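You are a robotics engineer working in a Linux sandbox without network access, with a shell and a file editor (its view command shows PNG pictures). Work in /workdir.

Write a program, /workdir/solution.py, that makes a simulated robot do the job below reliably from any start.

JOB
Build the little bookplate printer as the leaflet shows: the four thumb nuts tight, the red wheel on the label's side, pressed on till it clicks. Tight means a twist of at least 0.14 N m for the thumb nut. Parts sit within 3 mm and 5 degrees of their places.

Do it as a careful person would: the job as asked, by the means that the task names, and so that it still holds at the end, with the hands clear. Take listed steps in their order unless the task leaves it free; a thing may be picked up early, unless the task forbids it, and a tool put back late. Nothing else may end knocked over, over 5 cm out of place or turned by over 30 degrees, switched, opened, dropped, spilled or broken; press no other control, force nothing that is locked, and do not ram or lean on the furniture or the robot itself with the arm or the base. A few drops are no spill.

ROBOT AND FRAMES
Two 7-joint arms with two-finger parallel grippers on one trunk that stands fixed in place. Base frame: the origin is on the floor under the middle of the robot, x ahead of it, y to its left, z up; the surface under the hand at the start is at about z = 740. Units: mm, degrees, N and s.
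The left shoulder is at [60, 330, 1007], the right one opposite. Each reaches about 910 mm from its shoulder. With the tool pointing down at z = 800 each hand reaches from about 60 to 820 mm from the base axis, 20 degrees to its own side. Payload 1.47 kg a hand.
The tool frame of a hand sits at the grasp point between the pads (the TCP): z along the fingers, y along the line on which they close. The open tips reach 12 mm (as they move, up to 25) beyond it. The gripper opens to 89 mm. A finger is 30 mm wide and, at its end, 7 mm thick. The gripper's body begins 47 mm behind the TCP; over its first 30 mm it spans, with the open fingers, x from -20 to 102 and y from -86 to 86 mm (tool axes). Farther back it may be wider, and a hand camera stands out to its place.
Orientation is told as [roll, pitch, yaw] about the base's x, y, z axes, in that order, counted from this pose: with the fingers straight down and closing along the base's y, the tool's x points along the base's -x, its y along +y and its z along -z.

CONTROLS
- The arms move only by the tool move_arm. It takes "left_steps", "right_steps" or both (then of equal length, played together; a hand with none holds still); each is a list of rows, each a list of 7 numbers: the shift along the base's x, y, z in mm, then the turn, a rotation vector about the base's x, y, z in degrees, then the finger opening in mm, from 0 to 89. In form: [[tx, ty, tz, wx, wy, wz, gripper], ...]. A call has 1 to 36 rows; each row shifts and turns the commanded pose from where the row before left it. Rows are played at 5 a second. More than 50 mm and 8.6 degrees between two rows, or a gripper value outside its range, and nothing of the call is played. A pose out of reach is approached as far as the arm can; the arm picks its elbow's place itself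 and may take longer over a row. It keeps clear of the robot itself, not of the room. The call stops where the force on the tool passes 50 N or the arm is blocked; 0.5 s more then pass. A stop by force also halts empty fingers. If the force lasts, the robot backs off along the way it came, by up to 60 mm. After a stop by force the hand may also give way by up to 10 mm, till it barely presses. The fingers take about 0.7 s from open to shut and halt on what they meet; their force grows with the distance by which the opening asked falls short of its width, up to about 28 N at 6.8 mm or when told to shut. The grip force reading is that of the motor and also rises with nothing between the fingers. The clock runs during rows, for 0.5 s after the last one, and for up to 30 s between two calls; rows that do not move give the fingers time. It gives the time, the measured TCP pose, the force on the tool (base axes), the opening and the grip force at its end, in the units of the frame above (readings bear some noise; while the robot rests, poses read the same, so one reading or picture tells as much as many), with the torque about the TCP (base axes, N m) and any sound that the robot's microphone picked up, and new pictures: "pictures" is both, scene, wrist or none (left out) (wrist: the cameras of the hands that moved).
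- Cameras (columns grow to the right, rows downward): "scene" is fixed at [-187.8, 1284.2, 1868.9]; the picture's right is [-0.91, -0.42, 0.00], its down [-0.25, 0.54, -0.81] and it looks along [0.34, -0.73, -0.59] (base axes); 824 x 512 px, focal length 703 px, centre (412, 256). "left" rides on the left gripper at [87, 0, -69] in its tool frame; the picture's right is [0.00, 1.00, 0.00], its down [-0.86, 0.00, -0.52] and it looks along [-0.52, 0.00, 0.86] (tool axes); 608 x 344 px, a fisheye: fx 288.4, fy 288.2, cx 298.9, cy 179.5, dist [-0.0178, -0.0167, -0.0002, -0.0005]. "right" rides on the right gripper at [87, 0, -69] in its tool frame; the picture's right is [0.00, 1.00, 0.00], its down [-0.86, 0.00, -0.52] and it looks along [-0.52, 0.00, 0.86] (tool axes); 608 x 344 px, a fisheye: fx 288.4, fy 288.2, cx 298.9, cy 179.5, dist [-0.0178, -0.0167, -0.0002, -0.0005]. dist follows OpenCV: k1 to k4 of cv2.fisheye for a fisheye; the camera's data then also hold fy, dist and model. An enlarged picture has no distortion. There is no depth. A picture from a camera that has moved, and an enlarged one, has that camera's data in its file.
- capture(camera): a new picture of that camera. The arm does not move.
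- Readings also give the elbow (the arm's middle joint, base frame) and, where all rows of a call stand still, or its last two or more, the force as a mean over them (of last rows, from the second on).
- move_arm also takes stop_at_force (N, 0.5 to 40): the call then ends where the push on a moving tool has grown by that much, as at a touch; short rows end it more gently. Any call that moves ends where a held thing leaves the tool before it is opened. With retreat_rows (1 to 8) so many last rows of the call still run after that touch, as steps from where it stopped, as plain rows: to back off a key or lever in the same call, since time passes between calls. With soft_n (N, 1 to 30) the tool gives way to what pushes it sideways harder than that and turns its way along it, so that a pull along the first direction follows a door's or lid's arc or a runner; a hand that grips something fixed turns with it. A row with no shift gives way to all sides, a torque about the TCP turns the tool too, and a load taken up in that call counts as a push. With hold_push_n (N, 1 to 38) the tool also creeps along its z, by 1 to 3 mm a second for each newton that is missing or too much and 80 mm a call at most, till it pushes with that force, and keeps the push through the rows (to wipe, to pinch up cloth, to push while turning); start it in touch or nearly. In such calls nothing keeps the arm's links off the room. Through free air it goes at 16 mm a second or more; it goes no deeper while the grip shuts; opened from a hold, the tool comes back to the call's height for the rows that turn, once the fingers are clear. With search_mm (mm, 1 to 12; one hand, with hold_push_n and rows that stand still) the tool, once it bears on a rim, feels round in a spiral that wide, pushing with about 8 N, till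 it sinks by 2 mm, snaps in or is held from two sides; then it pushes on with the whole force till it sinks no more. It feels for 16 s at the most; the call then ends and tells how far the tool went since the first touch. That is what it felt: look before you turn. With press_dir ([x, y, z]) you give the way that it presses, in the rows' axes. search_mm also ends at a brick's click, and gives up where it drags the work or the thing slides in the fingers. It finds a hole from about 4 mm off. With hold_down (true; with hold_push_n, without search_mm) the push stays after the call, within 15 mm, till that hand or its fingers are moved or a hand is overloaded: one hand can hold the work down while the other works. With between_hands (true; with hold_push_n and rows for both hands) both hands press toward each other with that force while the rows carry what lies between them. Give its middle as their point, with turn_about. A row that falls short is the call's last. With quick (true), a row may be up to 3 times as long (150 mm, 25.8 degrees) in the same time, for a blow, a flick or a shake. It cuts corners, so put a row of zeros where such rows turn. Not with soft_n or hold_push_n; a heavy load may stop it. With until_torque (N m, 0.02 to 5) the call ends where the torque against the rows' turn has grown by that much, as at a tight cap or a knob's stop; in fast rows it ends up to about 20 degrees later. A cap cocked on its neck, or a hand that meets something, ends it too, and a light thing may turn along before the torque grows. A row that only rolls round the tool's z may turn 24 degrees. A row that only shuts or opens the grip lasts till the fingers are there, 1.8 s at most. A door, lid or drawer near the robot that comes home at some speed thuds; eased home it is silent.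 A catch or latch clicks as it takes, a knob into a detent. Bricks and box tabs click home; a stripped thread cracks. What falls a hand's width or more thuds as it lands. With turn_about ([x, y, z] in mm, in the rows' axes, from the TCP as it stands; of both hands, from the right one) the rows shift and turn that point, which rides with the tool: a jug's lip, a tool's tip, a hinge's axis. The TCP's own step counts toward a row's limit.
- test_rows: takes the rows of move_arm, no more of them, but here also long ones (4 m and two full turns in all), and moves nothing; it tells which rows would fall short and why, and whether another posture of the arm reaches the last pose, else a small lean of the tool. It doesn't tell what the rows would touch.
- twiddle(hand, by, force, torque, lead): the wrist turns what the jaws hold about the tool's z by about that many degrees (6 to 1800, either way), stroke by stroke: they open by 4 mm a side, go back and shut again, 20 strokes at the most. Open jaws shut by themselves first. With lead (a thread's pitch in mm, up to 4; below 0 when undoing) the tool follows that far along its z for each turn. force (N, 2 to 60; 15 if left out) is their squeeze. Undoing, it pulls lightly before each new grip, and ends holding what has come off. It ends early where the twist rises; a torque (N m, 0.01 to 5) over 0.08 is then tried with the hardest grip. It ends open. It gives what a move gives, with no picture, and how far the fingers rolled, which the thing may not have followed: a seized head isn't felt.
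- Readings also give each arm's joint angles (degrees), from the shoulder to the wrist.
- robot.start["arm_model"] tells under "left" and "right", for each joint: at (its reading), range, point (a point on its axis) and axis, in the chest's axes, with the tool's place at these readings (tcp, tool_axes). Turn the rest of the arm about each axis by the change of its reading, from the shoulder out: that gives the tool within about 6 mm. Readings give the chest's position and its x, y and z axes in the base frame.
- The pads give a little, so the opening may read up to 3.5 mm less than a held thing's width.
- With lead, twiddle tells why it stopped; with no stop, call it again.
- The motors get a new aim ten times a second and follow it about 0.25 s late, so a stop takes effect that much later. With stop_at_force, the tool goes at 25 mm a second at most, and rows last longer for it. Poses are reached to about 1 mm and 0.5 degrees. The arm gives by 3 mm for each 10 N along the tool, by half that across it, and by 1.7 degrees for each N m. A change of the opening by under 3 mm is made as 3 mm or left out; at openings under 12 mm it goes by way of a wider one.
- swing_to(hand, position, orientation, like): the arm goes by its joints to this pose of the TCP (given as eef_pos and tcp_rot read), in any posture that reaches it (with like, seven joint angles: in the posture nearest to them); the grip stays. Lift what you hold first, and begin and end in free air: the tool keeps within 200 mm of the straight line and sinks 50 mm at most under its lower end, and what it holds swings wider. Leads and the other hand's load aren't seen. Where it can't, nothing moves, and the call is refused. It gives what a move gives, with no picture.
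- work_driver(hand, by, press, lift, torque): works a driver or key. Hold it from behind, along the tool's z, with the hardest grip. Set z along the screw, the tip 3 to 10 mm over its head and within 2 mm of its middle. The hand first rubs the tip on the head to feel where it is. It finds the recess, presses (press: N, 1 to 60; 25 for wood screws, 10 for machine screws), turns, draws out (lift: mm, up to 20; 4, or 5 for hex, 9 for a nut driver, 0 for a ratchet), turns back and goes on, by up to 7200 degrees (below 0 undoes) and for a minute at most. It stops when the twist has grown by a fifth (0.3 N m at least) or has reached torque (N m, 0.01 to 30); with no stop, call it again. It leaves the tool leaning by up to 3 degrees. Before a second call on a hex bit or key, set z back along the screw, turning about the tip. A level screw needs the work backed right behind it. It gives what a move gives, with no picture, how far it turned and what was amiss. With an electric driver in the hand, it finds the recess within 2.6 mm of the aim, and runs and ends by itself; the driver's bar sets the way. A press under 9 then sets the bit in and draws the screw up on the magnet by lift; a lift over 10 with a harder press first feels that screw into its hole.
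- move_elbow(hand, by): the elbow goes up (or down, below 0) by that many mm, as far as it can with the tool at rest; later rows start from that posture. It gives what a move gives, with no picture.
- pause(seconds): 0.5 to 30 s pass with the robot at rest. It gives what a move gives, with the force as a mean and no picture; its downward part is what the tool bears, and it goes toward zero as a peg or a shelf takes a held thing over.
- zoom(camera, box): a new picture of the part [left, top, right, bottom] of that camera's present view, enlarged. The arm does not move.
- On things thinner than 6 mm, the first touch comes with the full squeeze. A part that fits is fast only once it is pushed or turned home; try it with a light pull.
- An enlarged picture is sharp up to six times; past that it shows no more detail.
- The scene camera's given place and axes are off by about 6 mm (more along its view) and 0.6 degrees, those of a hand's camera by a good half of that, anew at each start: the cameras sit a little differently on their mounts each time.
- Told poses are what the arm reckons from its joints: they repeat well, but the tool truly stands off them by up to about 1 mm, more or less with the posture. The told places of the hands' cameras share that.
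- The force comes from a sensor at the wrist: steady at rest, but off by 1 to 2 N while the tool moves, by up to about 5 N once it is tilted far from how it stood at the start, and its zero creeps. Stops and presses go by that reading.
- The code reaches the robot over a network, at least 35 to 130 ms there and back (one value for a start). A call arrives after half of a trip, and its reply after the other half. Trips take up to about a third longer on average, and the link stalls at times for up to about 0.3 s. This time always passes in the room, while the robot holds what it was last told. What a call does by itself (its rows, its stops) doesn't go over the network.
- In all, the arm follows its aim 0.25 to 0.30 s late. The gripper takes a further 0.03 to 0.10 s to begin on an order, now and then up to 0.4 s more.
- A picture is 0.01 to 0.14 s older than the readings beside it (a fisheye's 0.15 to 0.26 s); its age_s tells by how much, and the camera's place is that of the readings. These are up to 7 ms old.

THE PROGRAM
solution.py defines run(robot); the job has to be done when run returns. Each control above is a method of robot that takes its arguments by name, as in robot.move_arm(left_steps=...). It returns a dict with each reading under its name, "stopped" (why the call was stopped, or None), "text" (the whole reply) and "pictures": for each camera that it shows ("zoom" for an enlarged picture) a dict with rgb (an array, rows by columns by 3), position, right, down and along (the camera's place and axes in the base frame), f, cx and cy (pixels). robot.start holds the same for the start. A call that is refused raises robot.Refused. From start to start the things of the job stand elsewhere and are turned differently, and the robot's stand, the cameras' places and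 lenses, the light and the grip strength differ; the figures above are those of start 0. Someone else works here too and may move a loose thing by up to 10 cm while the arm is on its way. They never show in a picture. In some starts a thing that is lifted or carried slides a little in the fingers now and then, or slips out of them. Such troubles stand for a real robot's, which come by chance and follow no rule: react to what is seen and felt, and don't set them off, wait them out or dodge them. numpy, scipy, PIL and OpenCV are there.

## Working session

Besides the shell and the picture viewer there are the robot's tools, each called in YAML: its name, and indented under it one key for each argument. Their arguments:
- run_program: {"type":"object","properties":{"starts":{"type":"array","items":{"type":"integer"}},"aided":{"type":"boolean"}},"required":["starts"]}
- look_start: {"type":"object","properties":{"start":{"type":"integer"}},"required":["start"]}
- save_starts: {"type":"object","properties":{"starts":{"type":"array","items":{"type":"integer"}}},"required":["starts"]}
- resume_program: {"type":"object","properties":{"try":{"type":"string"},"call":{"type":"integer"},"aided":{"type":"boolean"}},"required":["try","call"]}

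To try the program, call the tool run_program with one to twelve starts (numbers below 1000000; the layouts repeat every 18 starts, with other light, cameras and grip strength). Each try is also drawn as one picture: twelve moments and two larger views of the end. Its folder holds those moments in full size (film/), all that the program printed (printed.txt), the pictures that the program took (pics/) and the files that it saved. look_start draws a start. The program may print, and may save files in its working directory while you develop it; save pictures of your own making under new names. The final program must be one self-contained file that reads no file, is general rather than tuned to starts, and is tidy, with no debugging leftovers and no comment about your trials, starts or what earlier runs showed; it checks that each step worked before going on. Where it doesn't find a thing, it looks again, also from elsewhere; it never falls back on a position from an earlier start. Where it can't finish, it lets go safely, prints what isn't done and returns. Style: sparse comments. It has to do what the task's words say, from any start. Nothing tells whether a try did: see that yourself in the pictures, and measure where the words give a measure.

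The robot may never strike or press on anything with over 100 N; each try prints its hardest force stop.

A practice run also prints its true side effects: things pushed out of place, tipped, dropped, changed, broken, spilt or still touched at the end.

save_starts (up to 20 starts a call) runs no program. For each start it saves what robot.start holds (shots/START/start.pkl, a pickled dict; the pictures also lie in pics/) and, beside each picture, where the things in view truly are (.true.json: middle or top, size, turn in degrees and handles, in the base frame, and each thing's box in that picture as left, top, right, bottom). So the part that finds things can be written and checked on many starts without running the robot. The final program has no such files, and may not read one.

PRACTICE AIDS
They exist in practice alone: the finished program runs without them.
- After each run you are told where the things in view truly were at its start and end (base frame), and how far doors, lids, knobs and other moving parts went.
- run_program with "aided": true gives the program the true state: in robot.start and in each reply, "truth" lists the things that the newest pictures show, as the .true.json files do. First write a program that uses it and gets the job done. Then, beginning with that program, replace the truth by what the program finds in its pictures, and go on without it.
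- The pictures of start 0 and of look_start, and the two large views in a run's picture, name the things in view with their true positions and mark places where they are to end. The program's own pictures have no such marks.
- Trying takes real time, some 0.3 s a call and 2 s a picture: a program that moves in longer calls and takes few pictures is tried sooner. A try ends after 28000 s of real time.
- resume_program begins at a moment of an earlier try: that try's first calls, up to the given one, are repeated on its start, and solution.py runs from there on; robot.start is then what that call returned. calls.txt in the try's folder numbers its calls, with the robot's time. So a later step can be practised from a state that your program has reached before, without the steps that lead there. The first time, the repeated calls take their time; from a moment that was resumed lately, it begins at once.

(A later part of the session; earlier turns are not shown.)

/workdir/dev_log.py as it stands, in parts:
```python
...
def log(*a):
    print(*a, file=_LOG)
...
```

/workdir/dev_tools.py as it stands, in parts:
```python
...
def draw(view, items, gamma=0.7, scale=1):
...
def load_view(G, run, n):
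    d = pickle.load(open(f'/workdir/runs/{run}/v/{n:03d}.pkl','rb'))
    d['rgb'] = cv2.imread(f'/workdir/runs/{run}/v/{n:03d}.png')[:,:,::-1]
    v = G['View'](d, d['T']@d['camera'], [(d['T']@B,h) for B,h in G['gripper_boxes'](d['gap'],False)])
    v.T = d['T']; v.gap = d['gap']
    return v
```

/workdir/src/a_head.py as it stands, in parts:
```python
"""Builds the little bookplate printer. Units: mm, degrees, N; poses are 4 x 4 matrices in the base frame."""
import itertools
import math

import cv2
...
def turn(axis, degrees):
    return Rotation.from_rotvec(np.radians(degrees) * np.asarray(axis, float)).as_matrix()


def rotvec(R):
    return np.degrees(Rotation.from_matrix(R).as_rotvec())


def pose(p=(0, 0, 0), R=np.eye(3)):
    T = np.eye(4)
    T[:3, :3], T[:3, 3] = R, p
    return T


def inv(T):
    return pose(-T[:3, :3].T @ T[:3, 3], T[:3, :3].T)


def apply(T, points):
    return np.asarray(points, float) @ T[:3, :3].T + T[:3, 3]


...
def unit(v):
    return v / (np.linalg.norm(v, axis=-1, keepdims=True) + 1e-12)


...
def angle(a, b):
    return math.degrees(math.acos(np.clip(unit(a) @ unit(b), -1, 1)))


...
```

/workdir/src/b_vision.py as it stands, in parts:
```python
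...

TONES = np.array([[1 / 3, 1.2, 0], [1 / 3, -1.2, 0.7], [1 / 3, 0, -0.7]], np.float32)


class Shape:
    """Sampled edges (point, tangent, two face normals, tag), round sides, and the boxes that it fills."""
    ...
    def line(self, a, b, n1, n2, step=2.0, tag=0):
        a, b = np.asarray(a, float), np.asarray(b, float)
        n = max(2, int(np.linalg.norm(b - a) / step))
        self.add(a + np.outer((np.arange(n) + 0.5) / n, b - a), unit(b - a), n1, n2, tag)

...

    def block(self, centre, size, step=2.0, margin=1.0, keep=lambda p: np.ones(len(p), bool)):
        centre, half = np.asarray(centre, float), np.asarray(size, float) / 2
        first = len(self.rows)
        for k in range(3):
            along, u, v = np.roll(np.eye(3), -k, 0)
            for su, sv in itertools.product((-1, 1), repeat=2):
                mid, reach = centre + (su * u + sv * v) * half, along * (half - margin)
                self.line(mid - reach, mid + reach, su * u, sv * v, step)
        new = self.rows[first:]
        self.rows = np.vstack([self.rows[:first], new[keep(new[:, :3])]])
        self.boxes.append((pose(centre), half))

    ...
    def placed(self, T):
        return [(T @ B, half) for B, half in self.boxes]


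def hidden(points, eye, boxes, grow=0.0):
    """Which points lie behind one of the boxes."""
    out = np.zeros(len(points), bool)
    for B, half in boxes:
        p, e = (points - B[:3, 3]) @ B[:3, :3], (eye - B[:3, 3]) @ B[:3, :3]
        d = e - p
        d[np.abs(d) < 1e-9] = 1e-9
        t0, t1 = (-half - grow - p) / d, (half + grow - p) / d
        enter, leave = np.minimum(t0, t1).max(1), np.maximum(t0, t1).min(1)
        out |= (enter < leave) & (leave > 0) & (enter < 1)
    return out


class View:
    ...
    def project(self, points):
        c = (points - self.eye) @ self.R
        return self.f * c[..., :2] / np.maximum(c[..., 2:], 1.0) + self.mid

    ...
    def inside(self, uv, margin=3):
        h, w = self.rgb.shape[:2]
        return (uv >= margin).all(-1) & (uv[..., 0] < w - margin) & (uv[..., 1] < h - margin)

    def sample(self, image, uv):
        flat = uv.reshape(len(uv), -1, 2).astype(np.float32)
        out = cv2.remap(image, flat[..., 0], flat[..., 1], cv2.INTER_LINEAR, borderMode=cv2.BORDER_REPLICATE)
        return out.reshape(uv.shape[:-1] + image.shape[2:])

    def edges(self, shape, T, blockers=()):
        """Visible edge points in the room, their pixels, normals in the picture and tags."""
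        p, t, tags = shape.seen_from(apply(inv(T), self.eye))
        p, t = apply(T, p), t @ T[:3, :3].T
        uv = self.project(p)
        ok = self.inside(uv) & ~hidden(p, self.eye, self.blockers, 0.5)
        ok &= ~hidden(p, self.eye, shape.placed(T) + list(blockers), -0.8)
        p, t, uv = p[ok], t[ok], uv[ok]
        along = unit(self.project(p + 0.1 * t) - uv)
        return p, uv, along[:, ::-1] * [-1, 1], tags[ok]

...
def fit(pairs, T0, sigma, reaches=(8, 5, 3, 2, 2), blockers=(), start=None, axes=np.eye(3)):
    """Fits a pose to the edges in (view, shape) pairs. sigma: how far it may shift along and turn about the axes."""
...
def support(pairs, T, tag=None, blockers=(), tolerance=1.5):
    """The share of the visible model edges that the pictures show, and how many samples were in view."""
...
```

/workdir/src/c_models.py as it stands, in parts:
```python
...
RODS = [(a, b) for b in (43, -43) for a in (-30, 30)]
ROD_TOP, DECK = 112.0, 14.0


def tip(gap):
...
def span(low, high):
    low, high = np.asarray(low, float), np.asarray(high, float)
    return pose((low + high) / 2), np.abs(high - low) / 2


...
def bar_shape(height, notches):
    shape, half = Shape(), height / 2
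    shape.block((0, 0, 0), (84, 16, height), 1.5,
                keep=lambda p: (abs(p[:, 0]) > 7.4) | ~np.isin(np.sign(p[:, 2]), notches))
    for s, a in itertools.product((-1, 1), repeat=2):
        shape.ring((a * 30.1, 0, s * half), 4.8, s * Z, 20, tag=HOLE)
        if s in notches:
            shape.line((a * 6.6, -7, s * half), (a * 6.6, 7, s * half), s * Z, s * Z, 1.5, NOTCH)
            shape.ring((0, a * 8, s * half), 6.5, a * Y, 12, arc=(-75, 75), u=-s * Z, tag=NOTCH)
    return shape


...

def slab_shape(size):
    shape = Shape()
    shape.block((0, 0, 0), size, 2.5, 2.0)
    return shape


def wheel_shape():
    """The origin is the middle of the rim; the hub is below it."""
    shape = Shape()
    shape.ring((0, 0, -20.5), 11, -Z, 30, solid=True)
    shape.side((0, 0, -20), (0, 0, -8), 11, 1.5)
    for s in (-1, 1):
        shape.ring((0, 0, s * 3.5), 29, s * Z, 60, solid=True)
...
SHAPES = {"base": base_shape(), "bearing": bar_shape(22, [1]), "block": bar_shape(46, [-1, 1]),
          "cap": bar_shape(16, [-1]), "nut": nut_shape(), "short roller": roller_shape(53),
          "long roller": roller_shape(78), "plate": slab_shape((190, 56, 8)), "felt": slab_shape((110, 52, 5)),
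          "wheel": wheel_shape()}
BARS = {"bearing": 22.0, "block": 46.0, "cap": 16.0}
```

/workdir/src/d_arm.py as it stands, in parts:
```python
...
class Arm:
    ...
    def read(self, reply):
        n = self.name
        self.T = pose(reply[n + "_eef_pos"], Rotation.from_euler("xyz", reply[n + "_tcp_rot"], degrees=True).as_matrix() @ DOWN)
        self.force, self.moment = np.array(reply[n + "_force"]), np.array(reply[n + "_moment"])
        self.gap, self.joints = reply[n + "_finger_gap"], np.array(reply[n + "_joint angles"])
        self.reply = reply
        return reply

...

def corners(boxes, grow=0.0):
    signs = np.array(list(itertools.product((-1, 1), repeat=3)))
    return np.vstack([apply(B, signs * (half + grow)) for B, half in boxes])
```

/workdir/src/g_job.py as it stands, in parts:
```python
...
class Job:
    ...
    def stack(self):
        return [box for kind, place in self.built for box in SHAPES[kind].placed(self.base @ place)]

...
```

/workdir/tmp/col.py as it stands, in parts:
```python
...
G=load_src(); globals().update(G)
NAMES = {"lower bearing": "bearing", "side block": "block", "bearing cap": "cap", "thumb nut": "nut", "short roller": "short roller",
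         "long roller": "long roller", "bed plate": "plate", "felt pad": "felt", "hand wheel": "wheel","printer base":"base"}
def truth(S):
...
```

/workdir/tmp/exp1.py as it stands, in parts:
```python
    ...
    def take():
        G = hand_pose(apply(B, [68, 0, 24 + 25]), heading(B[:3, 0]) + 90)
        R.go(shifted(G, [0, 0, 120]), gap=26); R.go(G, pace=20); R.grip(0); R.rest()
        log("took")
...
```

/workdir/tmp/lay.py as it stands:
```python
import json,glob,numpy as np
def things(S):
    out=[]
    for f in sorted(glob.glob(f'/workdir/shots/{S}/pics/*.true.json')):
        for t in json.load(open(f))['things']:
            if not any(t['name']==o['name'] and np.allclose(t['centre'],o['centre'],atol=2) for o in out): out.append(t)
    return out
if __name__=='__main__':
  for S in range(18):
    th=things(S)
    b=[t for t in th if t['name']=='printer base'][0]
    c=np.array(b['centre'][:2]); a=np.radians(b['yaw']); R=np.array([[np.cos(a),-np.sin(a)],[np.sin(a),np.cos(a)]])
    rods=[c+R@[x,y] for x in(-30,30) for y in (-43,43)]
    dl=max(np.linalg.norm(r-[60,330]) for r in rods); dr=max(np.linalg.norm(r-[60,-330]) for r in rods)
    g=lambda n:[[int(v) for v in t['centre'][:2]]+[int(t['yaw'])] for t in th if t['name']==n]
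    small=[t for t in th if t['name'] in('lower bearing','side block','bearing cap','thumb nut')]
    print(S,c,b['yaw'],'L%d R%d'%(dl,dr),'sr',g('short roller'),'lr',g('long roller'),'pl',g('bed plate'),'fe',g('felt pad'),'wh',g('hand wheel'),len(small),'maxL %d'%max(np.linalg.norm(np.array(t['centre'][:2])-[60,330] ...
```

View /workdir/tmp/m_a.png

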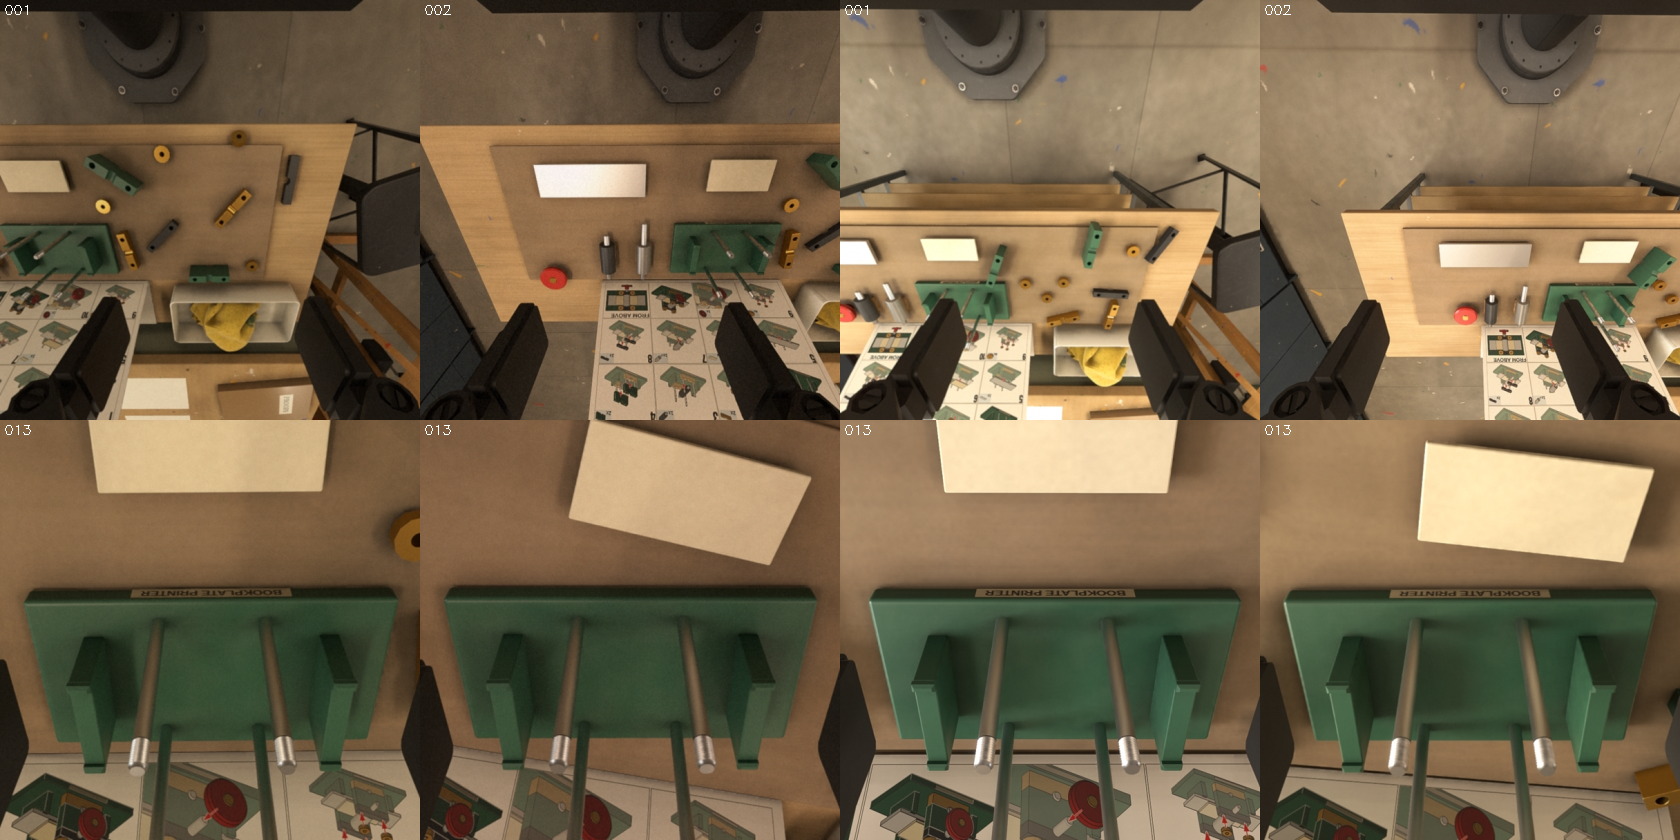

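```bash
cd /workdir && python3 - <<'EOF'
import re
p='src/a_head.py'; s=open(p).read()
s=s.replace("import itertools\nimport math\n","import functools\nimport itertools\nimport math\n")
open(p,'w').write(s)

p='src/b_vision.py'; s=open(p).read()
s=s.replace('''    def block(self, centre, size, step=2.0, margin=1.0, keep=lambda p: np.ones(len(p), bool)):''','''    def block(self, centre, size, step=2.0, margin=1.0, bevel=0.0, keep=lambda p: np.ones(len(p), bool)):''')
s=s.replace('''centre + (su * u + sv * v) * half, along''','''centre + (su * u + sv * v) * (half - bevel), along''')
s=s.replace('''TONES = np.array([[1 / 3, 1.2, 0], [1 / 3, -1.2, 0.7], [1 / 3, 0, -0.7]], np.float32)
''','''TONES = np.array([[1 / 3, 1.2, 0], [1 / 3, -1.2, 0.7], [1 / 3, 0, -0.7]], np.float32)
SLANTS = 12
''')
s=s.replace('''    def edges(self, shape, T, blockers=()):''','''    def cover(self, boxes, grow=0.0):
        """The pixels that these boxes take up."""
        mask = np.zeros(self.rgb.shape[:2], np.uint8)
        for box in boxes:
            uv = np.clip(self.project(corners([box], grow)), -2e4, 2e4)
            if ((corners([box]) - self.eye) @ self.R[:, 2]).max() > 1:
                cv2.fillConvexPoly(mask, cv2.convexHull(np.rint(uv).astype(np.int32)), 1)
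        return mask > 0

    @functools.cached_property
    def distances(self):
        """For each slant of an edge, how many quarter pixels the nearest such edge is away."""
        tones = np.log(self.smooth) @ TONES
        gx, gy = cv2.Sobel(tones, -1, 1, 0), cv2.Sobel(tones, -1, 0, 1)
        strongest = (gx * gx + gy * gy).argmax(2)[..., None]
        gx, gy = (np.take_along_axis(g, strongest, 2)[..., 0] for g in (gx, gy))
        edge = cv2.Canny((125 * gx).astype(np.int16), (125 * gy).astype(np.int16), 22, 36, L2gradient=True) > 0
        slant = np.arctan2(gx, -gy) * SLANTS / np.pi
        near = [edge & (np.abs((slant - k + SLANTS / 2) % SLANTS - SLANTS / 2) < 1.3) for k in range(SLANTS)]
        return np.array([np.minimum(4 * cv2.distanceTransform(np.uint8(~m), cv2.DIST_L2, 3), 255) for m in near], np.uint8)

    def edges(self, shape, T, blockers=()):''')
s=s.replace('''def hidden(points''','''def corners(boxes, grow=0.0):
    signs = np.array(list(itertools.product((-1, 1), repeat=3)))
    return np.vstack([apply(B, signs * (half + grow)) for B, half in boxes])


def within(points, boxes, grow=0.0):
    out = np.zeros(len(points), bool)
    for B, half in boxes:
        out |= (np.abs(apply(inv(B), points)) < half + grow).all(1)
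    return out


def hidden(points''')
open(p,'w').write(s)

p='src/d_arm.py'; s=open(p).read()
s=s[:s.index("\n\ndef corners")]
open(p,'w').write(s)

p='src/c_models.py'; s=open(p).read()
s=s.replace("shape.block((0, 0, 0), (84, 16, height), 1.5,\n","shape.block((0, 0, 0), (84, 16, height), 1.5, bevel=0.15,\n")
s=s.replace('''def slab_shape(size):
    shape = Shape()
    shape.block((0, 0, 0), size, 2.5, 2.0)
    return shape
''','''def slab_shape(size):
    shape = Shape()
    shape.block((0, 0, 0), size, 2.5, 2.0, 0.3)
    return shape


def mat_shape():
    """The origin is the middle of its top."""
    shape = Shape()
    shape.block((0, 0, -MAT[2] / 2), MAT, 8, 8, keep=lambda p: p[:, 2] > -1)
    return shape
''')
s=s.replace("ROD_TOP, DECK = 112.0, 14.0\n","ROD_TOP, DECK = 112.0, 14.0\nMAT = np.array([280.0, 850.0, 9.0])\n")
s=s.replace('''"wheel": wheel_shape()}''','''"wheel": wheel_shape(), "mat": mat_shape()}''')
open(p,'w').write(s)
EOF
cat > src/f_find.py <<'EOF'


# ---------------------------------------------------------------- finding things

CELL = 4.0
COLOURS = {"base": "green", "plate": "pale", "felt": "pale", "long roller": "grey", "short roller": "grey",
           "wheel": "red", "block": "green", "bearing": "brass", "cap": "black", "nut": "brass"}
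FAMILY = {"pale": "grey", "black": "grey"}
UPRIGHT, SIDE, OVER = np.eye(3), turn(X, 90), turn(X, 180)
# How each kind can lie on a flat top, with the height of its origin; the first way is the one it is put in from.
RESTS = {"base": [(UPRIGHT, 0)], "plate": [(UPRIGHT, 4), (OVER, 4)], "felt": [(UPRIGHT, 2.5), (OVER, 2.5)],
         "long roller": [(UPRIGHT, 16)], "short roller": [(UPRIGHT, 16)],
         "wheel": [(UPRIGHT, 20.5), (SIDE, 29), (OVER, 7)], "nut": [(UPRIGHT, 8.5), (SIDE, 12.8), (OVER, 4.5)]}
RESTS.update({kind: [(UPRIGHT, h / 2), (SIDE, 8), (SIDE.T, 8), (OVER, h / 2)] for kind, h in BARS.items()})
# Other ways round that look much the same.
TWINS = {"bearing": [SIDE, SIDE.T, OVER], "cap": [SIDE, SIDE.T, OVER], "nut": [OVER], "wheel": [OVER],
         "long roller": [turn(Z, 180)]}


def ramp(values, low, high):
    return np.clip((values - low) / (high - low), 0, 1)


def tints(view, mat):
    """How much each pixel looks like each colour, judged against the mat."""
    logs = np.log(view.smooth - 6)
    on_mat = view.cover(SHAPES["mat"].placed(mat), -4) & ~view.cover(view.blockers)
    shown = logs[on_mat] if on_mat.any() else logs.reshape(-1, 3)
    warm = np.minimum(shown[:, 0] - shown[:, 1], shown[:, 1] - shown[:, 2])
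    r, g, b = np.moveaxis(logs - np.median(shown[warm >= np.percentile(warm, 40)], 0), 2, 0)
    green = ramp(g - r, 0.24, 0.34)
    grey = ramp(b - r, 0.08, 0.2) * (1 - green)
    return {"green": green, "grey": grey, "black": grey * ramp(-g, -0.15, 0.05), "pale": grey * ramp(g, -0.3, -0.05),
            "brass": ramp(g - b, 0.14, 0.28) * (1 - green), "red": ramp(r - g - 0.6 * np.maximum(g - b, 0), 0.25, 0.5)}


def outline(views, shape, R, p, blur, count=60):
    """For many poses at once, how well the shape's edges lie on edges in the pictures (0 to 1)."""
    rows = shape.rows[np.linspace(0, len(shape.rows) - 1, count).astype(int)].astype(np.float32)
    R, p = R.astype(np.float32), p.astype(np.float32)
    points, tangents = rows[:, :3] @ R.transpose(0, 2, 1) + p[:, None], rows[:, 3:6] @ R.transpose(0, 2, 1)
    hits, seen = np.zeros(len(p)), np.full(len(p), 0.15 * count)
    for view in views:
        near = np.flatnonzero(view.inside(view.project(p), -0.3 * np.ptp(rows[:, :3], axis=0).max()))
        eye = ((view.eye - p[near])[:, None] @ R[near])[:, 0]
        facing = [eye @ n.T - (n * rows[:, :3]).sum(1) > 0.1 * np.linalg.norm(eye, axis=1)[:, None] for n in (rows[:, 6:9], rows[:, 9:12])]
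        uv = view.project(points[near])
        along = view.project(points[near] + tangents[near]) - uv
        weight = (facing[0] | facing[1]) * view.inside(uv) * np.where(facing[0] & facing[1], 0.5, 1)
        u, v = np.moveaxis(np.rint(uv).astype(int) * (weight > 0)[..., None], 2, 0)
        slant = np.rint(np.arctan2(along[..., 1], along[..., 0]) * SLANTS / np.pi).astype(int) % SLANTS
        hits[near] += (weight / (1 + (view.distances[slant, v, u] / (4 * blur)) ** 2)).sum(1)
        seen[near] += weight.sum(1)
    return hits / seen


def evolve(score, R, p, spread, rng, rounds=5, keep=40, brood=16):
    """Improves the best of many poses by trying others round them; returns them best first, with their scores."""
    for k in range(rounds):
        merit = score(R, p, 3.5 * 0.8 ** k)
        order = np.argsort(-merit)
        cells = np.hstack([np.rint(p / (spread[:3] + 1) / 1.5), np.rint(3 * np.abs(R[:, :, 0]))])[order]
        best = order[np.sort(np.unique(cells, axis=0, return_index=True)[1])[:keep]]
        if k == rounds - 1:
            return [(pose(p[i], R[i]), merit[i]) for i in best]
        noise = rng.normal(size=(len(best), brood, 6)) * spread * 0.75 ** k * np.linspace(0, 1, brood)[:, None] ** 0.5
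        R = Rotation.from_rotvec(np.radians(noise[..., 3:].reshape(-1, 3))).as_matrix() @ np.repeat(R[best], brood, 0)
        p = (p[best, None] + noise[..., :3]).reshape(-1, 3)


def find_mat(views, height):
    grid = np.array(list(itertools.product(range(330, 800, 8), range(-300, 301, 12), range(-8, 9, 2))), float)
    R = Rotation.from_rotvec(np.radians(grid[:, 2:]) * Z).as_matrix()
    p = np.column_stack([grid[:, :2], np.full(len(grid), height)])
    pairs, score = [(view, SHAPES["mat"]) for view in views], lambda R, p, blur: outline(views, SHAPES["mat"], R, p, blur)
    found = evolve(score, R, p, np.array([5, 8, 0, 0, 0, 1]), np.random.default_rng(0))
    fits = [fit(pairs, T, (10, 10, 1, 0.05, 0.05, 2)) for T, _ in found[:8]]
    log("mat", [(T[:2, 3].round(), round(m, 2)) for T, m in found[:20:3]])  #dev
    return max(((T, support(pairs, T)[0]) for T in fits), key=lambda found: found[1])


def levelled(kind, T, floors):
    """The nearest way of lying flat, and whether that is on one of the floors; None if the thing leans."""
    for rest, height in RESTS[kind]:
        up = T[:3, :3] @ rest[2]
        if kind.endswith("roller"):
            up = np.cross(T[:3, 0], np.cross(Z, T[:3, 0]))
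        elif kind in ("nut", "wheel") and rest is SIDE:
            up = np.cross(T[:3, 2], np.cross(Z, T[:3, 2]))
        if angle(up, Z) < 14:
            R = turn(unit(np.cross(up, Z)), angle(up, Z)) @ T[:3, :3]
            z = min((floor + height for floor in floors), key=lambda z: abs(z - T[2, 3]))
            resting = abs(z - T[2, 3]) < 4.5
            return pose([*T[:2, 3], z if resting else T[2, 3]], R), resting
    return None, False


def settle(views, kind, T, floors, blockers, reaches=(8, 5, 3, 2, 2), twins=True):
    """The best pose near T, either way round and leaning or flat: (pose, share of edges seen, whether flat)."""
    pairs, options = [(view, SHAPES[kind]) for view in views], []
    for twin in [UPRIGHT] + (TWINS.get(kind, []) if twins else []):
        free = fit(pairs, T @ pose(R=twin), (8, 8, 6, 8, 8, 10), reaches, blockers)
        options.append((free, False, 0.0))
        flat, resting = levelled(kind, free, floors)
        if flat is not None:
            flat = fit(pairs, flat, (8, 8, 0.15 if resting else 3, 0.02, 0.02, 10), reaches[1:], blockers)
            options.append((flat, True, 0.05 if resting else 0.03))
    scored = [(*support(pairs, T, blockers=blockers), T, flat, bonus) for T, flat, bonus in options]
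    share, count, T, flat, _ = max(scored, key=lambda s: s[0] + s[4])
    log("   settle", kind, " ".join("%.2f%s" % (s[0], "f" * s[3]) for s in scored), count)  #dev
    return T, share * min(1, count / 40), flat


class Search:
    """Looks for parts in a set of views: by colour in a grid of cells over the bench, then by outline."""

    def __init__(self, views, mat, taken, unsure):
        self.views, self.mat, self.rng = views, mat, np.random.default_rng(0)
        self.low, high = mat[:3, 3] + [-190, -560, -MAT[2] - CELL], mat[:3, 3] + [280, 560, ROD_TOP + 30]
        axes = [np.arange(a, b, CELL, np.float32) for a, b in zip(self.low, high)]
        self.size = np.array([len(a) for a in axes])
        self.cells = np.stack(np.meshgrid(*axes, indexing="ij"), -1).reshape(-1, 3)
        self.tints, self.pixels = [tints(view, mat) for view in views], []
        for view in views:
            uv = view.project(self.cells)
            self.pixels.append((np.rint(uv).astype(np.int32) @ [1, view.rgb.shape[1]] * view.inside(uv)).astype(np.int32))
        self.blind = [view.cover(view.blockers, 2) | view.cover(unsure) for view in views]
        self.free = ~within(self.cells, taken, -2)
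        self.known, self.blockers = [], []

    def add(self, kind, T):
        boxes = SHAPES[kind].placed(T)
        self.known.append((kind, [view.cover(boxes, 1.5) for view in self.views]))
        self.blockers += boxes
        near = np.flatnonzero(np.abs(self.cells[:, 1] - T[1, 3]) < 130)
        self.free[near[within(self.cells[near], boxes, -2)]] = False

    def volume(self, colour, on_top):
        """How well each cell agrees with the colour in the views that show it."""
        total, seen = np.zeros(len(self.cells), np.float32), np.zeros(len(self.cells), np.float32)
        for k, (tint, pixels) in enumerate(zip(self.tints, self.pixels)):
            weight = ~self.blind[k]
            for kind, covers in self.known:
                alike = FAMILY.get(COLOURS[kind], COLOURS[kind]) == FAMILY.get(colour, colour)
                weight = weight & ~(covers[k] & ((alike and not on_top) | (tint[colour] < 0.5)))
            weight[0, 0] = False
            total += (tint[colour] * weight).ravel()[pixels]
            seen += weight.ravel()[pixels]
        return self.free * (total / (seen + 0.4)) ** 2

    def find(self, kind, on_top=False):
        """The likeliest (pose, share of edges seen, whether flat) for one more part of a kind."""
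        shape, rng, volume = SHAPES[kind], self.rng, self.volume(COLOURS[kind], on_top)
        extent = corners(shape.boxes)
        points = rng.uniform(extent.min(0) - 9, extent.max(0) + 9, (4000, 3))
        core = points[within(points, shape.boxes, -0.5)][:24]
        halo = points[within(points, shape.boxes, 9) & ~within(points, shape.boxes, 5)][:32]
        probes, signs = np.vstack([core, halo]), np.repeat([1 / len(core), -0.8 / len(halo)], [len(core), len(halo)])
        strides = np.array([self.size[1] * self.size[2], self.size[2], 1])

        def filled(R, p):
            cell = np.rint((probes @ R.transpose(0, 2, 1) + p[:, None] - self.low) / CELL).astype(int)
            return volume[np.clip(cell, 0, self.size - 1) @ strides] @ signs

        def score(R, p, blur):
            sunk = np.maximum(self.mat[2, 3] - MAT[2] - 5 - (R[:, 2] @ extent.T).min(1) - p[:, 2], 0)
            return filled(R, p) + 1.5 * outline(self.views, shape, R, p, blur) - 0.05 * sunk

        seeds = np.flatnonzero(volume > 0.3)
        if not len(seeds):
            return None, 0.0, False
        seeds = rng.choice(seeds, min(len(seeds), 2500), False, volume[seeds] ** 2 / (volume[seeds] ** 2).sum())
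        turns = [turn(Z, a) @ rest for rest, _ in RESTS[kind][:2] for a in range(0, 360, 8)]
        if kind != "base":
            turns += list(Rotation.from_quat(rng.normal(size=(500, 4))).as_matrix())
        turns, middle = np.array(turns), core.mean(0) * (kind == "base")
        steps = np.rint((probes - middle) @ turns.transpose(0, 2, 1) / CELL).astype(int) @ strides
        rough = np.array([volume.take(seeds[:, None] + step, mode="clip") @ signs for step in steps])
        which = np.argsort(-rough, 0)[:3]
        order = np.argsort(-np.take_along_axis(rough, which, 0).ravel())[:2500]
        R = turns[which.ravel()[order]]
        p = self.cells[seeds[order % len(seeds)]] - R @ middle
        found = evolve(score, R, p, np.array([3, 3, 3, 6, 6, 5]) * [1, 1, 1, kind != "base", kind != "base", 1], rng)
        floors, results, tried = self.mat[2, 3] + np.array([0, -MAT[2], DECK]), [], []
        for T, merit in found:
            if len(tried) < 3 and merit > found[0][1] - 0.15 and all(
                    np.linalg.norm(T[:3, 3] - U[:3, 3]) > 8 or np.abs(T[:3, :3].T @ U[:3, :3]).max(0).min() < 0.9 for U in tried):
                tried.append(T)
                views = [view for view in self.views if view.inside(view.project(T[:3, 3]), -20)]
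                results.append((*settle(views, kind, T, floors, self.blockers), merit))
        T, share, flat, merit = max(results, key=lambda r: r[1] + 0.5 * r[3])
        log("find", kind, T[:3, 3], "merit %.2f filled %.2f share %.2f" % (merit, filled(T[None, :3, :3], T[None, :3, 3])[0], share), flat, len(seeds))  #dev
        return T, share, flat
EOF
cat > tmp/t_mat.py <<'EOF'
import sys,time; sys.path[:0]=['/workdir','/workdir/tmp']
from col import *
G['log']=lambda *a: print(*a) if len(sys.argv)>1 else None
for S in (36,38,40,43,44,45,46,47,48,49,50,53):
    th,o=truth(S); vs=[load_view(G,f'020_start{S}',n) for n in (1,2)]
    t=time.time(); T,sh=find_mat(vs,749.)
    vs=[load_view(G,f'020_start{S}',n) for n in range(1,13)]
    pairs=[(v,SHAPES['mat']) for v in vs]
    T2=fit(pairs,T,(10,10,5,.3,.3,2))
    print(S,(T[:3,3]-[*o,749]).round(1),rotvec(T[:3,:3]).round(2),round(sh,2),'|',(T2[:3,3]-[*o,749]).round(1),rotvec(T2[:3,:3]).round(2),round(support(pairs,T2)[0],2),round(time.time()-t,1))
EOF
python3 tmp/t_mat.py
```

```text
36 [-53.3   5.    1.5] [-0.   -0.01  0.05] 0.78 | [-53.2   4.    3. ] [-0.14 -0.23  0.02] 0.59 1.4
38 [-53.8  -4.4  -0.2] [-0.    0.    0.23] 0.72 | [-53.5  -4.4   2.2] [-0.01 -0.26 -0.03] 0.57 1.2
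40 [-54.9  -2.9   0.1] [-0.01 -0.    0.1 ] 0.76 | [-54.7  -3.3  -0.8] [-0.24 -0.15  0.09] 0.64 1.2
43 [-53.6   3.2   0.3] [ 0.   -0.    0.06] 0.85 | [-53.8   4.1   2.6] [-0.01 -0.1   0.12] 0.68 1.2
44 [-52.7   5.5  -0.2] [ 0.01  0.   -0.44] 0.71 | [-51.2   4.2   3. ] [-0.16  0.12  0.01] 0.54 1.2
45 [ -55.1 -118.2    2. ] [ 0.01 -0.01 -0.11] 0.71 | [ -54.7 -120.3   -1.3] [ 0.03 -0.43 -0.07] 0.69 1.0
46 [-53.2  -4.2  -0.5] [0.01 0.   0.19] 0.85 | [-53.7  -3.7   1.2] [-0.13  0.03  0.07] 0.66 1.0
47 [-54.2   4.7   0.4] [ 0.   -0.01 -0.11] 0.81 | [-53.9   3.6   2.2] [ 0.02 -0.19  0.05] 0.68 0.9
48 [-5.690e+01  1.165e+02 -1.000e-01] [-0.01  0.   -0.06] 0.71 | [-55.2 119.6  -1.7] [-0.33 -0.21 -0.03] 0.61 0.9
49 [-53.8  -9.5   0.2] [-0.   -0.   -0.26] 0.72 | [-54.2  -9.3   1.5] [ 0.5  -0.44  0.  ] 0.61 1.2
50 [-53.2   5.9   1.1] [ 0.   -0.01  0.03] 0.82 | [-53.7   3.9   3.5] [ 0.15 -0.08  0.08] 0.59 1.2
53 [-57.1   3.1   0. ] [-0.    0.   -0.02] 0.73 | [-56.    3.   -0.7] [-0.13 -0.7  -0.06] 0.62 1.2
```

```bash
cd /workdir && cat > tmp/t_ortho.py <<'EOF'
import sys,time; sys.path[:0]=['/workdir','/workdir/tmp']
from col import *
rows=[]
for S in (36,38,45,48,49,53):
    th,o=truth(S); vs=[load_view(G,f'020_start{S}',n) for n in range(1,13)]
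    xs=np.arange(240,-250,-1.5); ys=np.arange(600,-600,-1.5)
    P=np.stack(np.broadcast_arrays(xs[:,None]+o[0],ys[None]+o[1],749.),-1)
    st=[]
    for v in vs:
        uv=v.project(P); im=v.sample(v.rgb.astype(np.float32),uv); ok=v.inside(uv)&(v.sample(v.cover(v.blockers).astype(np.float32),uv)<.5)
        im[~ok]=np.nan; st.append(im)
    im=np.nan_to_num(np.nanmedian(st,0)).astype(np.uint8)[:,:,::-1].copy()
    for x in (-200,-100,0,100,200): cv2.line(im,(0,int((240-x)/1.5)),(12,int((240-x)/1.5)),(255,255,255))
    for y in range(-500,501,100): cv2.line(im,(int((600-y)/1.5),0),(int((600-y)/1.5),12),(255,255,255))
    rows.append(im)
    g=np.log(im.astype(float).mean(2)+5)
    def peaks(prof,ax):
        d=np.abs(np.diff(cv2.GaussianBlur(prof[None],(0,0),.8)[0])); i=[k for k in range(1,len(d)-1) if d[k]>d[k-1] and d[k]>=d[k+1] and d[k]>0.02]
        return [round(float(ax[k]+ax[k+1])/2) for k in i]
    py=np.median(g[(xs>-185)&(xs<60)],0); px=np.median(g[:,(ys<-270)&(ys>-410)],1)
    print(S,'y',[p for p in peaks(py,ys) if abs(p)>400],'x',peaks(px,xs))
cv2.imwrite('tmp/a.png',np.vstack([np.hstack(rows[i:i+2]) for i in (0,2,4)]))
EOF
python3 tmp/t_ortho.py 2>/dev/null
```

```text
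36 y [589, 545, 434, 430, -431, -542] x [227, 88, 52, -107, -113, -118, -164, -170, -193, -196, -220]
38 y [590, 586, 544, 436, -431, -434, -542] x [227, 88, -109, -112, -118, -160, -170, -193, -197, -221, -226]
45 y [595, 589, 583, 574, 544, 446, 434, 430, -428, -544] x [224, 86, -109, -113, -118, -160, -170, -175, -194, -200, -221]
48 y [587, 583, 577, 568, 559, 542, 433, -433, -545] x [236, 226, 85, 62, 59, -109, -113, -118, -158, -170, -193, -199, -221]
49 y [596, 590, 581, 545, 434, 430, 415, -434, -544] x [229, 223, 121, 109, 86, -107, -112, -118, -170, -176, -199, -220, -227]
53 y [595, 587, 575, 569, 565, 542, 538, 428, -431, -434, -545] x [235, 230, 224, 214, 85, -109, -113, -118, -170, -176, -193, -197, -221, -226]
```

View /workdir/tmp/a.png

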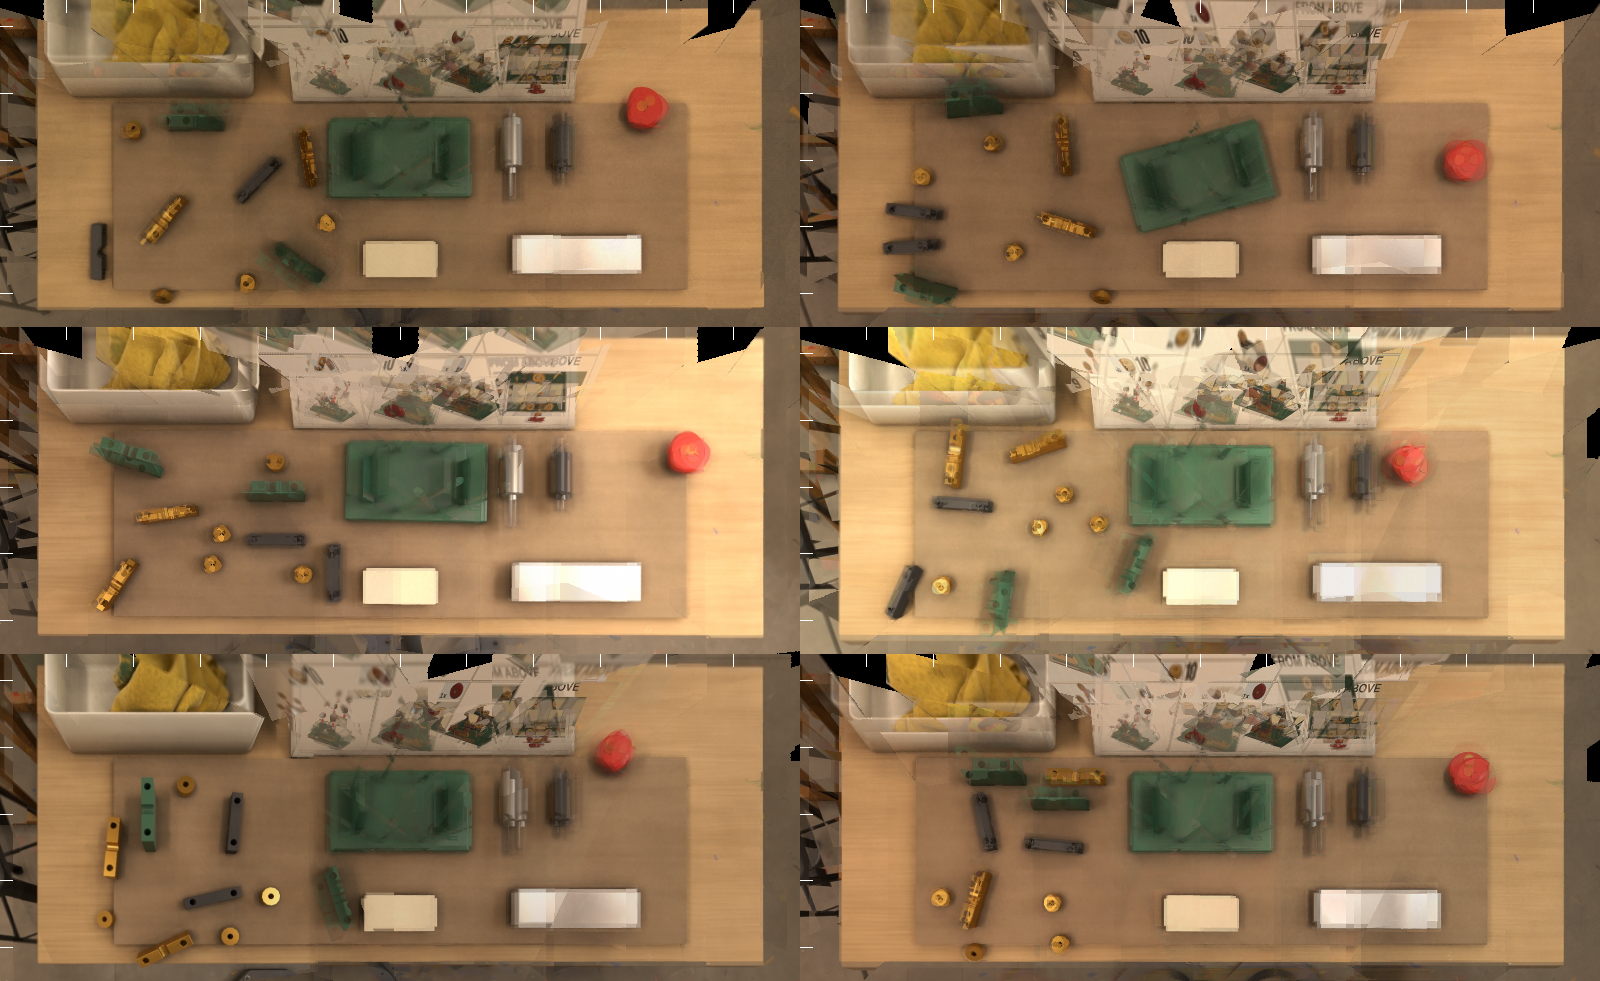

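```bash
cd /workdir && sed -i 's/280.0, 850.0, 9.0/280.0, 860.0, 9.0/' src/c_models.py && python3 tmp/t_mat.py v | sed 's/array//g; s/np.float64//g' | cut -c1-190
cat > tmp/t_find.py <<'EOF'
import sys,time; sys.path[:0]=['/workdir','/workdir/tmp']
from col import *
np.set_printoptions(precision=1,suppress=True)
V='-v' in sys.argv
G['log']=lambda *a: print(*a) if V else None
COUNT={"base":1,"plate":1,"felt":1,"long roller":1,"short roller":1,"wheel":1,"block":2,"bearing":2,"cap":2,"nut":4}
for S in [int(a) for a in sys.argv[1:] if a.isdigit()]:
    th,o=truth(S); vs=[load_view(G,f'020_start{S}',n) for n in range(1,13)]
    t=time.time(); mat=pose([o[0]-55,o[1],749])
    x,y,z=mat[:3,3]
    unsure=[(pose((x+55+92+0.35*150+10,y-50,z+150),turn(Y,19.3)),np.array([10,210,160.0])),span((x+140,y+220,z-9),(x+280,y+520,z+85))]
    taken=[span((x+147,y-260,z-9),(x+300,y+540,z+300)),span((x-140,y-430,z-20),(x+140,y+430,z))]
    s=Search(vs,mat,taken,unsure); out=[]; found=[]
    for k,n in COUNT.items():
        for i in range(n):
            T,sh,flat=s.find(k); s.add(k,T); found.append((SHAPES[k],T))
            U,tilt=min([(U,tl) for kk,U,tl in th if kk==k],key=lambda u:np.linalg.norm(u[0][:3,3]-T[:3,3]))
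            e=np.linalg.norm((U-T)[:3,3]); tl=angle(T[:3,2],Z) if 'roller' not in k else 0
            if k in('block','plate','felt'): tl=min(tl,180-tl)
            ya=angle(T[:3,0],U[:3,0]); ya=0 if k in('nut','wheel') or tilt>3 else ya if k=='long roller' else min(ya,180-ya)
            bad=e>3.2 or abs(tl-tilt)>5 or ya>3
            out.append(('%s %.2f'%(k[:4],sh))+(' **e%.1f tilt %.0f/%.0f yaw %.0f**'%(e,tl,tilt,ya) if bad else ' (%.0f/%.0f)'%(tl,tilt) if tilt>1 else ''))
    print(S,'%.0fs'%(time.time()-t),'; '.join(out),flush=True)
    if V: cv2.imwrite('tmp/a.png',np.vstack([np.hstack([draw(vs[n],found) for n in r]) for r in ((3,5,6),(7,8,10))]))
EOF
python3 tmp/t_find.py 36 -v
```

```text
mat [(([480., -60.]), (0.72)), (([ 482., -169.]), (0.63)), (([480., -47.]), (0.6)), (([478., -25.]), (0.59)), (([480., -18.]), (0.58)), (([480.,  30.]), (0.57)), (([479., -97.]), (0.56))]
36 [-53.3   0.6   0.1] [ 0.01 -0.    0.05] 0.87 | [-53.3  -1.    3. ] [-0.13 -0.21  0.01] 0.6 1.4
mat [(([580., -58.]), (0.62)), (([580., -61.]), (0.59)), (([580.,  54.]), (0.57)), (([579., -94.]), (0.54)), (([579.,  21.]), (0.53)), (([ 579., -281.]), (0.53)), (([ 581., -284.]), (0.53))]
38 [-53.8   0.2  -0.5] [-0.    0.    0.23] 0.71 | [-53.5   0.4   2.1] [-0.04 -0.31 -0.01] 0.58 1.2
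mat [(([426.,  74.]), (0.68)), (([425., 277.]), (0.62)), (([425., 205.]), (0.6)), (([425., 163.]), (0.58)), (([425., 192.]), (0.57)), (([424., 309.]), (0.56)), (([425., 109.]), (0.56))]
40 [-54.9   1.9  -0. ] [-0.01  0.    0.1 ] 0.83 | [-54.8   0.8  -1.3] [-0.01 -0.04  0.05] 0.73 1.3
mat [(([531., -60.]), (0.74)), (([ 530., -173.]), (0.63)), (([531., -87.]), (0.6)), (([531., 138.]), (0.58)), (([ 530., -275.]), (0.57)), (([ 532., -102.]), (0.57)), (([536., -60.]), (0.56))
43 [-53.7 112.5   0.8] [-0.   -0.01  0.1 ] 0.83 | [-54.2 112.4   1.9] [-0.16 -0.05  0.18] 0.61 1.4
mat [(([478.,  48.]), (0.69)), (([477., 153.]), (0.59)), (([478.,  86.]), (0.57)), (([478., 155.]), (0.56)), (([479., 248.]), (0.55)), (([478., 173.]), (0.55)), (([481., 322.]), (0.54))]
44 [-52.9   4.6  -0.4] [ 0.01  0.   -0.44] 0.75 | [-51.7   4.3   0.5] [-0.24  0.12  0.07] 0.6 1.4
mat [(([429., -27.]), (0.64)), (([427., -10.]), (0.61)), (([427., -24.]), (0.6)), (([428., 102.]), (0.59)), (([427., -61.]), (0.59)), (([427.,  18.]), (0.59)), (([427., 258.]), (0.58))]
45 [-55.   -1.3   1.3] [-0.   -0.01 -0.12] 0.78 | [-54.6  -0.1  -1.3] [-0.   -0.44 -0.06] 0.79 1.3
mat [(([529., 130.]), (0.71)), (([528., 279.]), (0.61)), (([528., 248.]), (0.6)), (([528., 157.]), (0.59)), (([529., 143.]), (0.59)), (([528., 208.]), (0.57)), (([529.,  46.]), (0.56))]
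46 [-53.2   0.7  -0.5] [0.   0.   0.19] 0.91 | [-53.9   1.    0.8] [-0.17  0.07  0.09] 0.72 1.3
mat [(([531.,  -9.]), (0.68)), (([530., -27.]), (0.58)), (([530.,   8.]), (0.57)), (([ 530., -109.]), (0.56)), (([529.,  74.]), (0.56)), (([530., -77.]), (0.55)), (([532., 143.]), (0.54))]
47 [-54.1   0.2   0. ] [ 0.01 -0.01 -0.11] 0.84 | [-54.   -1.2   2.1] [ 0.04 -0.31  0.06] 0.69 1.2
mat [(([628.,  38.]), (0.5)), (([630., -76.]), (0.45)), (([629.,  20.]), (0.44)), (([629., -21.]), (0.44)), (([ 631., -250.]), (0.43)), (([629., 103.]), (0.43)), (([628.,  70.]), (0.42))]
48 [-56.9 111.6  -0.2] [-0.01  0.   -0.06] 0.7 | [-55.2 114.6  -1.7] [-0.32 -0.18 -0.03] 0.61 1.3
mat [(([531.,  86.]), (0.6)), (([530.,  73.]), (0.53)), (([531., 277.]), (0.52)), (([530.,  33.]), (0.51)), (([531., 257.]), (0.5)), (([531., 233.]), (0.49)), (([536.,  84.]), (0.48))]
49 [-53.8  -4.4   0.3] [-0.   -0.   -0.25] 0.72 | [-54.4  -1.5   1.2] [ 0.54 -0.55 -0.01] 0.66 1.4
mat [(([532.,  40.]), (0.61)), (([532., -76.]), (0.56)), (([530., 217.]), (0.55)), (([532.,  -8.]), (0.55)), (([532., 223.]), (0.54)), (([531., 155.]), (0.53)), (([531.,  84.]), (0.53))]
50 [-53.2   1.1   0.9] [ 0.   -0.01  0.03] 0.85 | [-53.7  -0.9   3.3] [ 0.28 -0.08  0.07] 0.61 1.4
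mat [(([578.,  89.]), (0.62)), (([582.,  89.]), (0.52)), (([578.,  60.]), (0.5)), (([585.,  87.]), (0.49)), (([578.,  20.]), (0.49)), (([578., 152.]), (0.48)), (([578., 169.]), (0.47))]
53 [-57.1  -1.6  -0.1] [-0.   -0.   -0.02] 0.77 | [-55.8  -0.9  -1.2] [-0.21 -0.68 -0.1 ] 0.7 1.2
   settle base 0.36 0.35f 5581
   settle base 0.32 0.28f 4658
   settle base 0.30 0.32f 5103
find base [536.4 -44.  748.9] merit 1.17 filled 0.56 share 0.35 True 2500
   settle plate 0.88 0.88f 1037
   settle plate 0.79 0.88f 1037
   settle plate 0.88 0.88f 1037
find plate [ 395.5 -320.6  762.1] merit 1.43 filled 0.38 share 0.88 True 2500
   settle felt 0.77 0.79f 1109
   settle felt 0.77 0.79f 1109
find felt [388.6 -60.3 761. ] merit 1.51 filled 0.52 share 0.79 True 2500
   settle long roller 0.63 0.59f 0.50 0.46f 1140
   settle long roller 0.65 0.61f 0.60 0.55f 986
find long roller [ 550.4 -224.4  765. ] merit 1.51 filled 0.71 share 0.59 True 2500
   settle short roller 0.76 0.69f 790
find short roller [ 550.2 -299.9  767.8] merit 1.46 filled 0.60 share 0.76 False 2500
   settle wheel 0.79 0.74f 0.63 0.61f 471
   settle wheel 0.79 0.74f 0.64 0.61f 473
   settle wheel 0.81 0.74f 0.65 0.61f 471
find wheel [ 600.3 -421.7  771.8] merit 1.45 filled 0.50 share 0.79 False 2500
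   settle block 0.91 0.90f 1930
find block [383.5  89.5 772.1] merit 1.78 filled 0.68 share 0.90 True 2500
   settle block 0.95 0.84f 1243
find block [584.9 245.5 774.6] merit 1.52 filled 0.57 share 0.95 False 2500
   settle bearing 0.94 0.92f 0.60 0.62 0.90 0.87f 1617
   settle bearing 0.92 0.86f 0.54 0.58f 0.47 0.53f 0.91 0.87f 978
find bearing [535.5  78.8 760.2] merit 1.88 filled 0.80 share 0.92 True 2500
   settle bearing 0.92 0.86f 0.54 0.57f 0.55 0.91 0.87f 979
find bearing [446.4 288.4 761.2] merit 1.80 filled 0.76 share 0.92 False 2500
   settle cap 0.86 0.82f 0.75 0.71f 0.76 0.72f 0.76 0.74f 1504
   settle cap 0.59 0.59f 0.58 0.59f 0.59 0.61f 0.53 0.52f 1435
find cap [504.2 150.6 757.2] merit 1.61 filled 0.67 share 0.82 True 2500
   settle cap 0.77 0.65f 0.88 0.81f 0.80 0.73f 0.72 0.61f 887
find cap [398.4 391.5 750.3] merit 1.47 filled 0.52 share 0.88 False 2500
   settle nut 0.96 0.83f 0.66 0.66f 300
   settle nut 0.80 0.80f 0.55 0.55f 579
   settle nut 0.93 0.93f 0.55 0.55f 365
find nut [574.9 337.9 760.1] merit 1.70 filled 0.63 share 0.96 False 2500
   settle nut 0.81 0.79f 0.55 0.55f 578
   settle nut 0.81 0.80f 0.55 0.55f 578
   settle nut 0.93 0.93f 0.55 0.55f 367
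find nut [353.2 168.3 757.5] merit 1.70 filled 0.73 share 0.93 True 2500
   settle nut 0.82 0.79f 0.55 0.55f 576
   settle nut 0.77 0.67 403
   settle nut 0.77 0.66 403
find nut [441.4  48.8 757.6] merit 1.70 filled 0.70 share 0.79 True 2500
   settle nut 0.66 0.76 406
   settle nut 0.76 0.66 402
find nut [331.3 295.  753. ] merit 1.58 filled 0.72 share 0.76 False 2500
36 23s base 0.35 **e16.1 tilt 0/0 yaw 0**; plat 0.88; felt 0.79; long 0.59; shor 0.76; whee 0.79; bloc 0.90; bloc 0.95; bear 0.92; bear 0.92; cap 0.82; cap 0.88 (89/90); nut 0.96; nut 0.93; nut 0.79; nut 0.76 (45/44)
```

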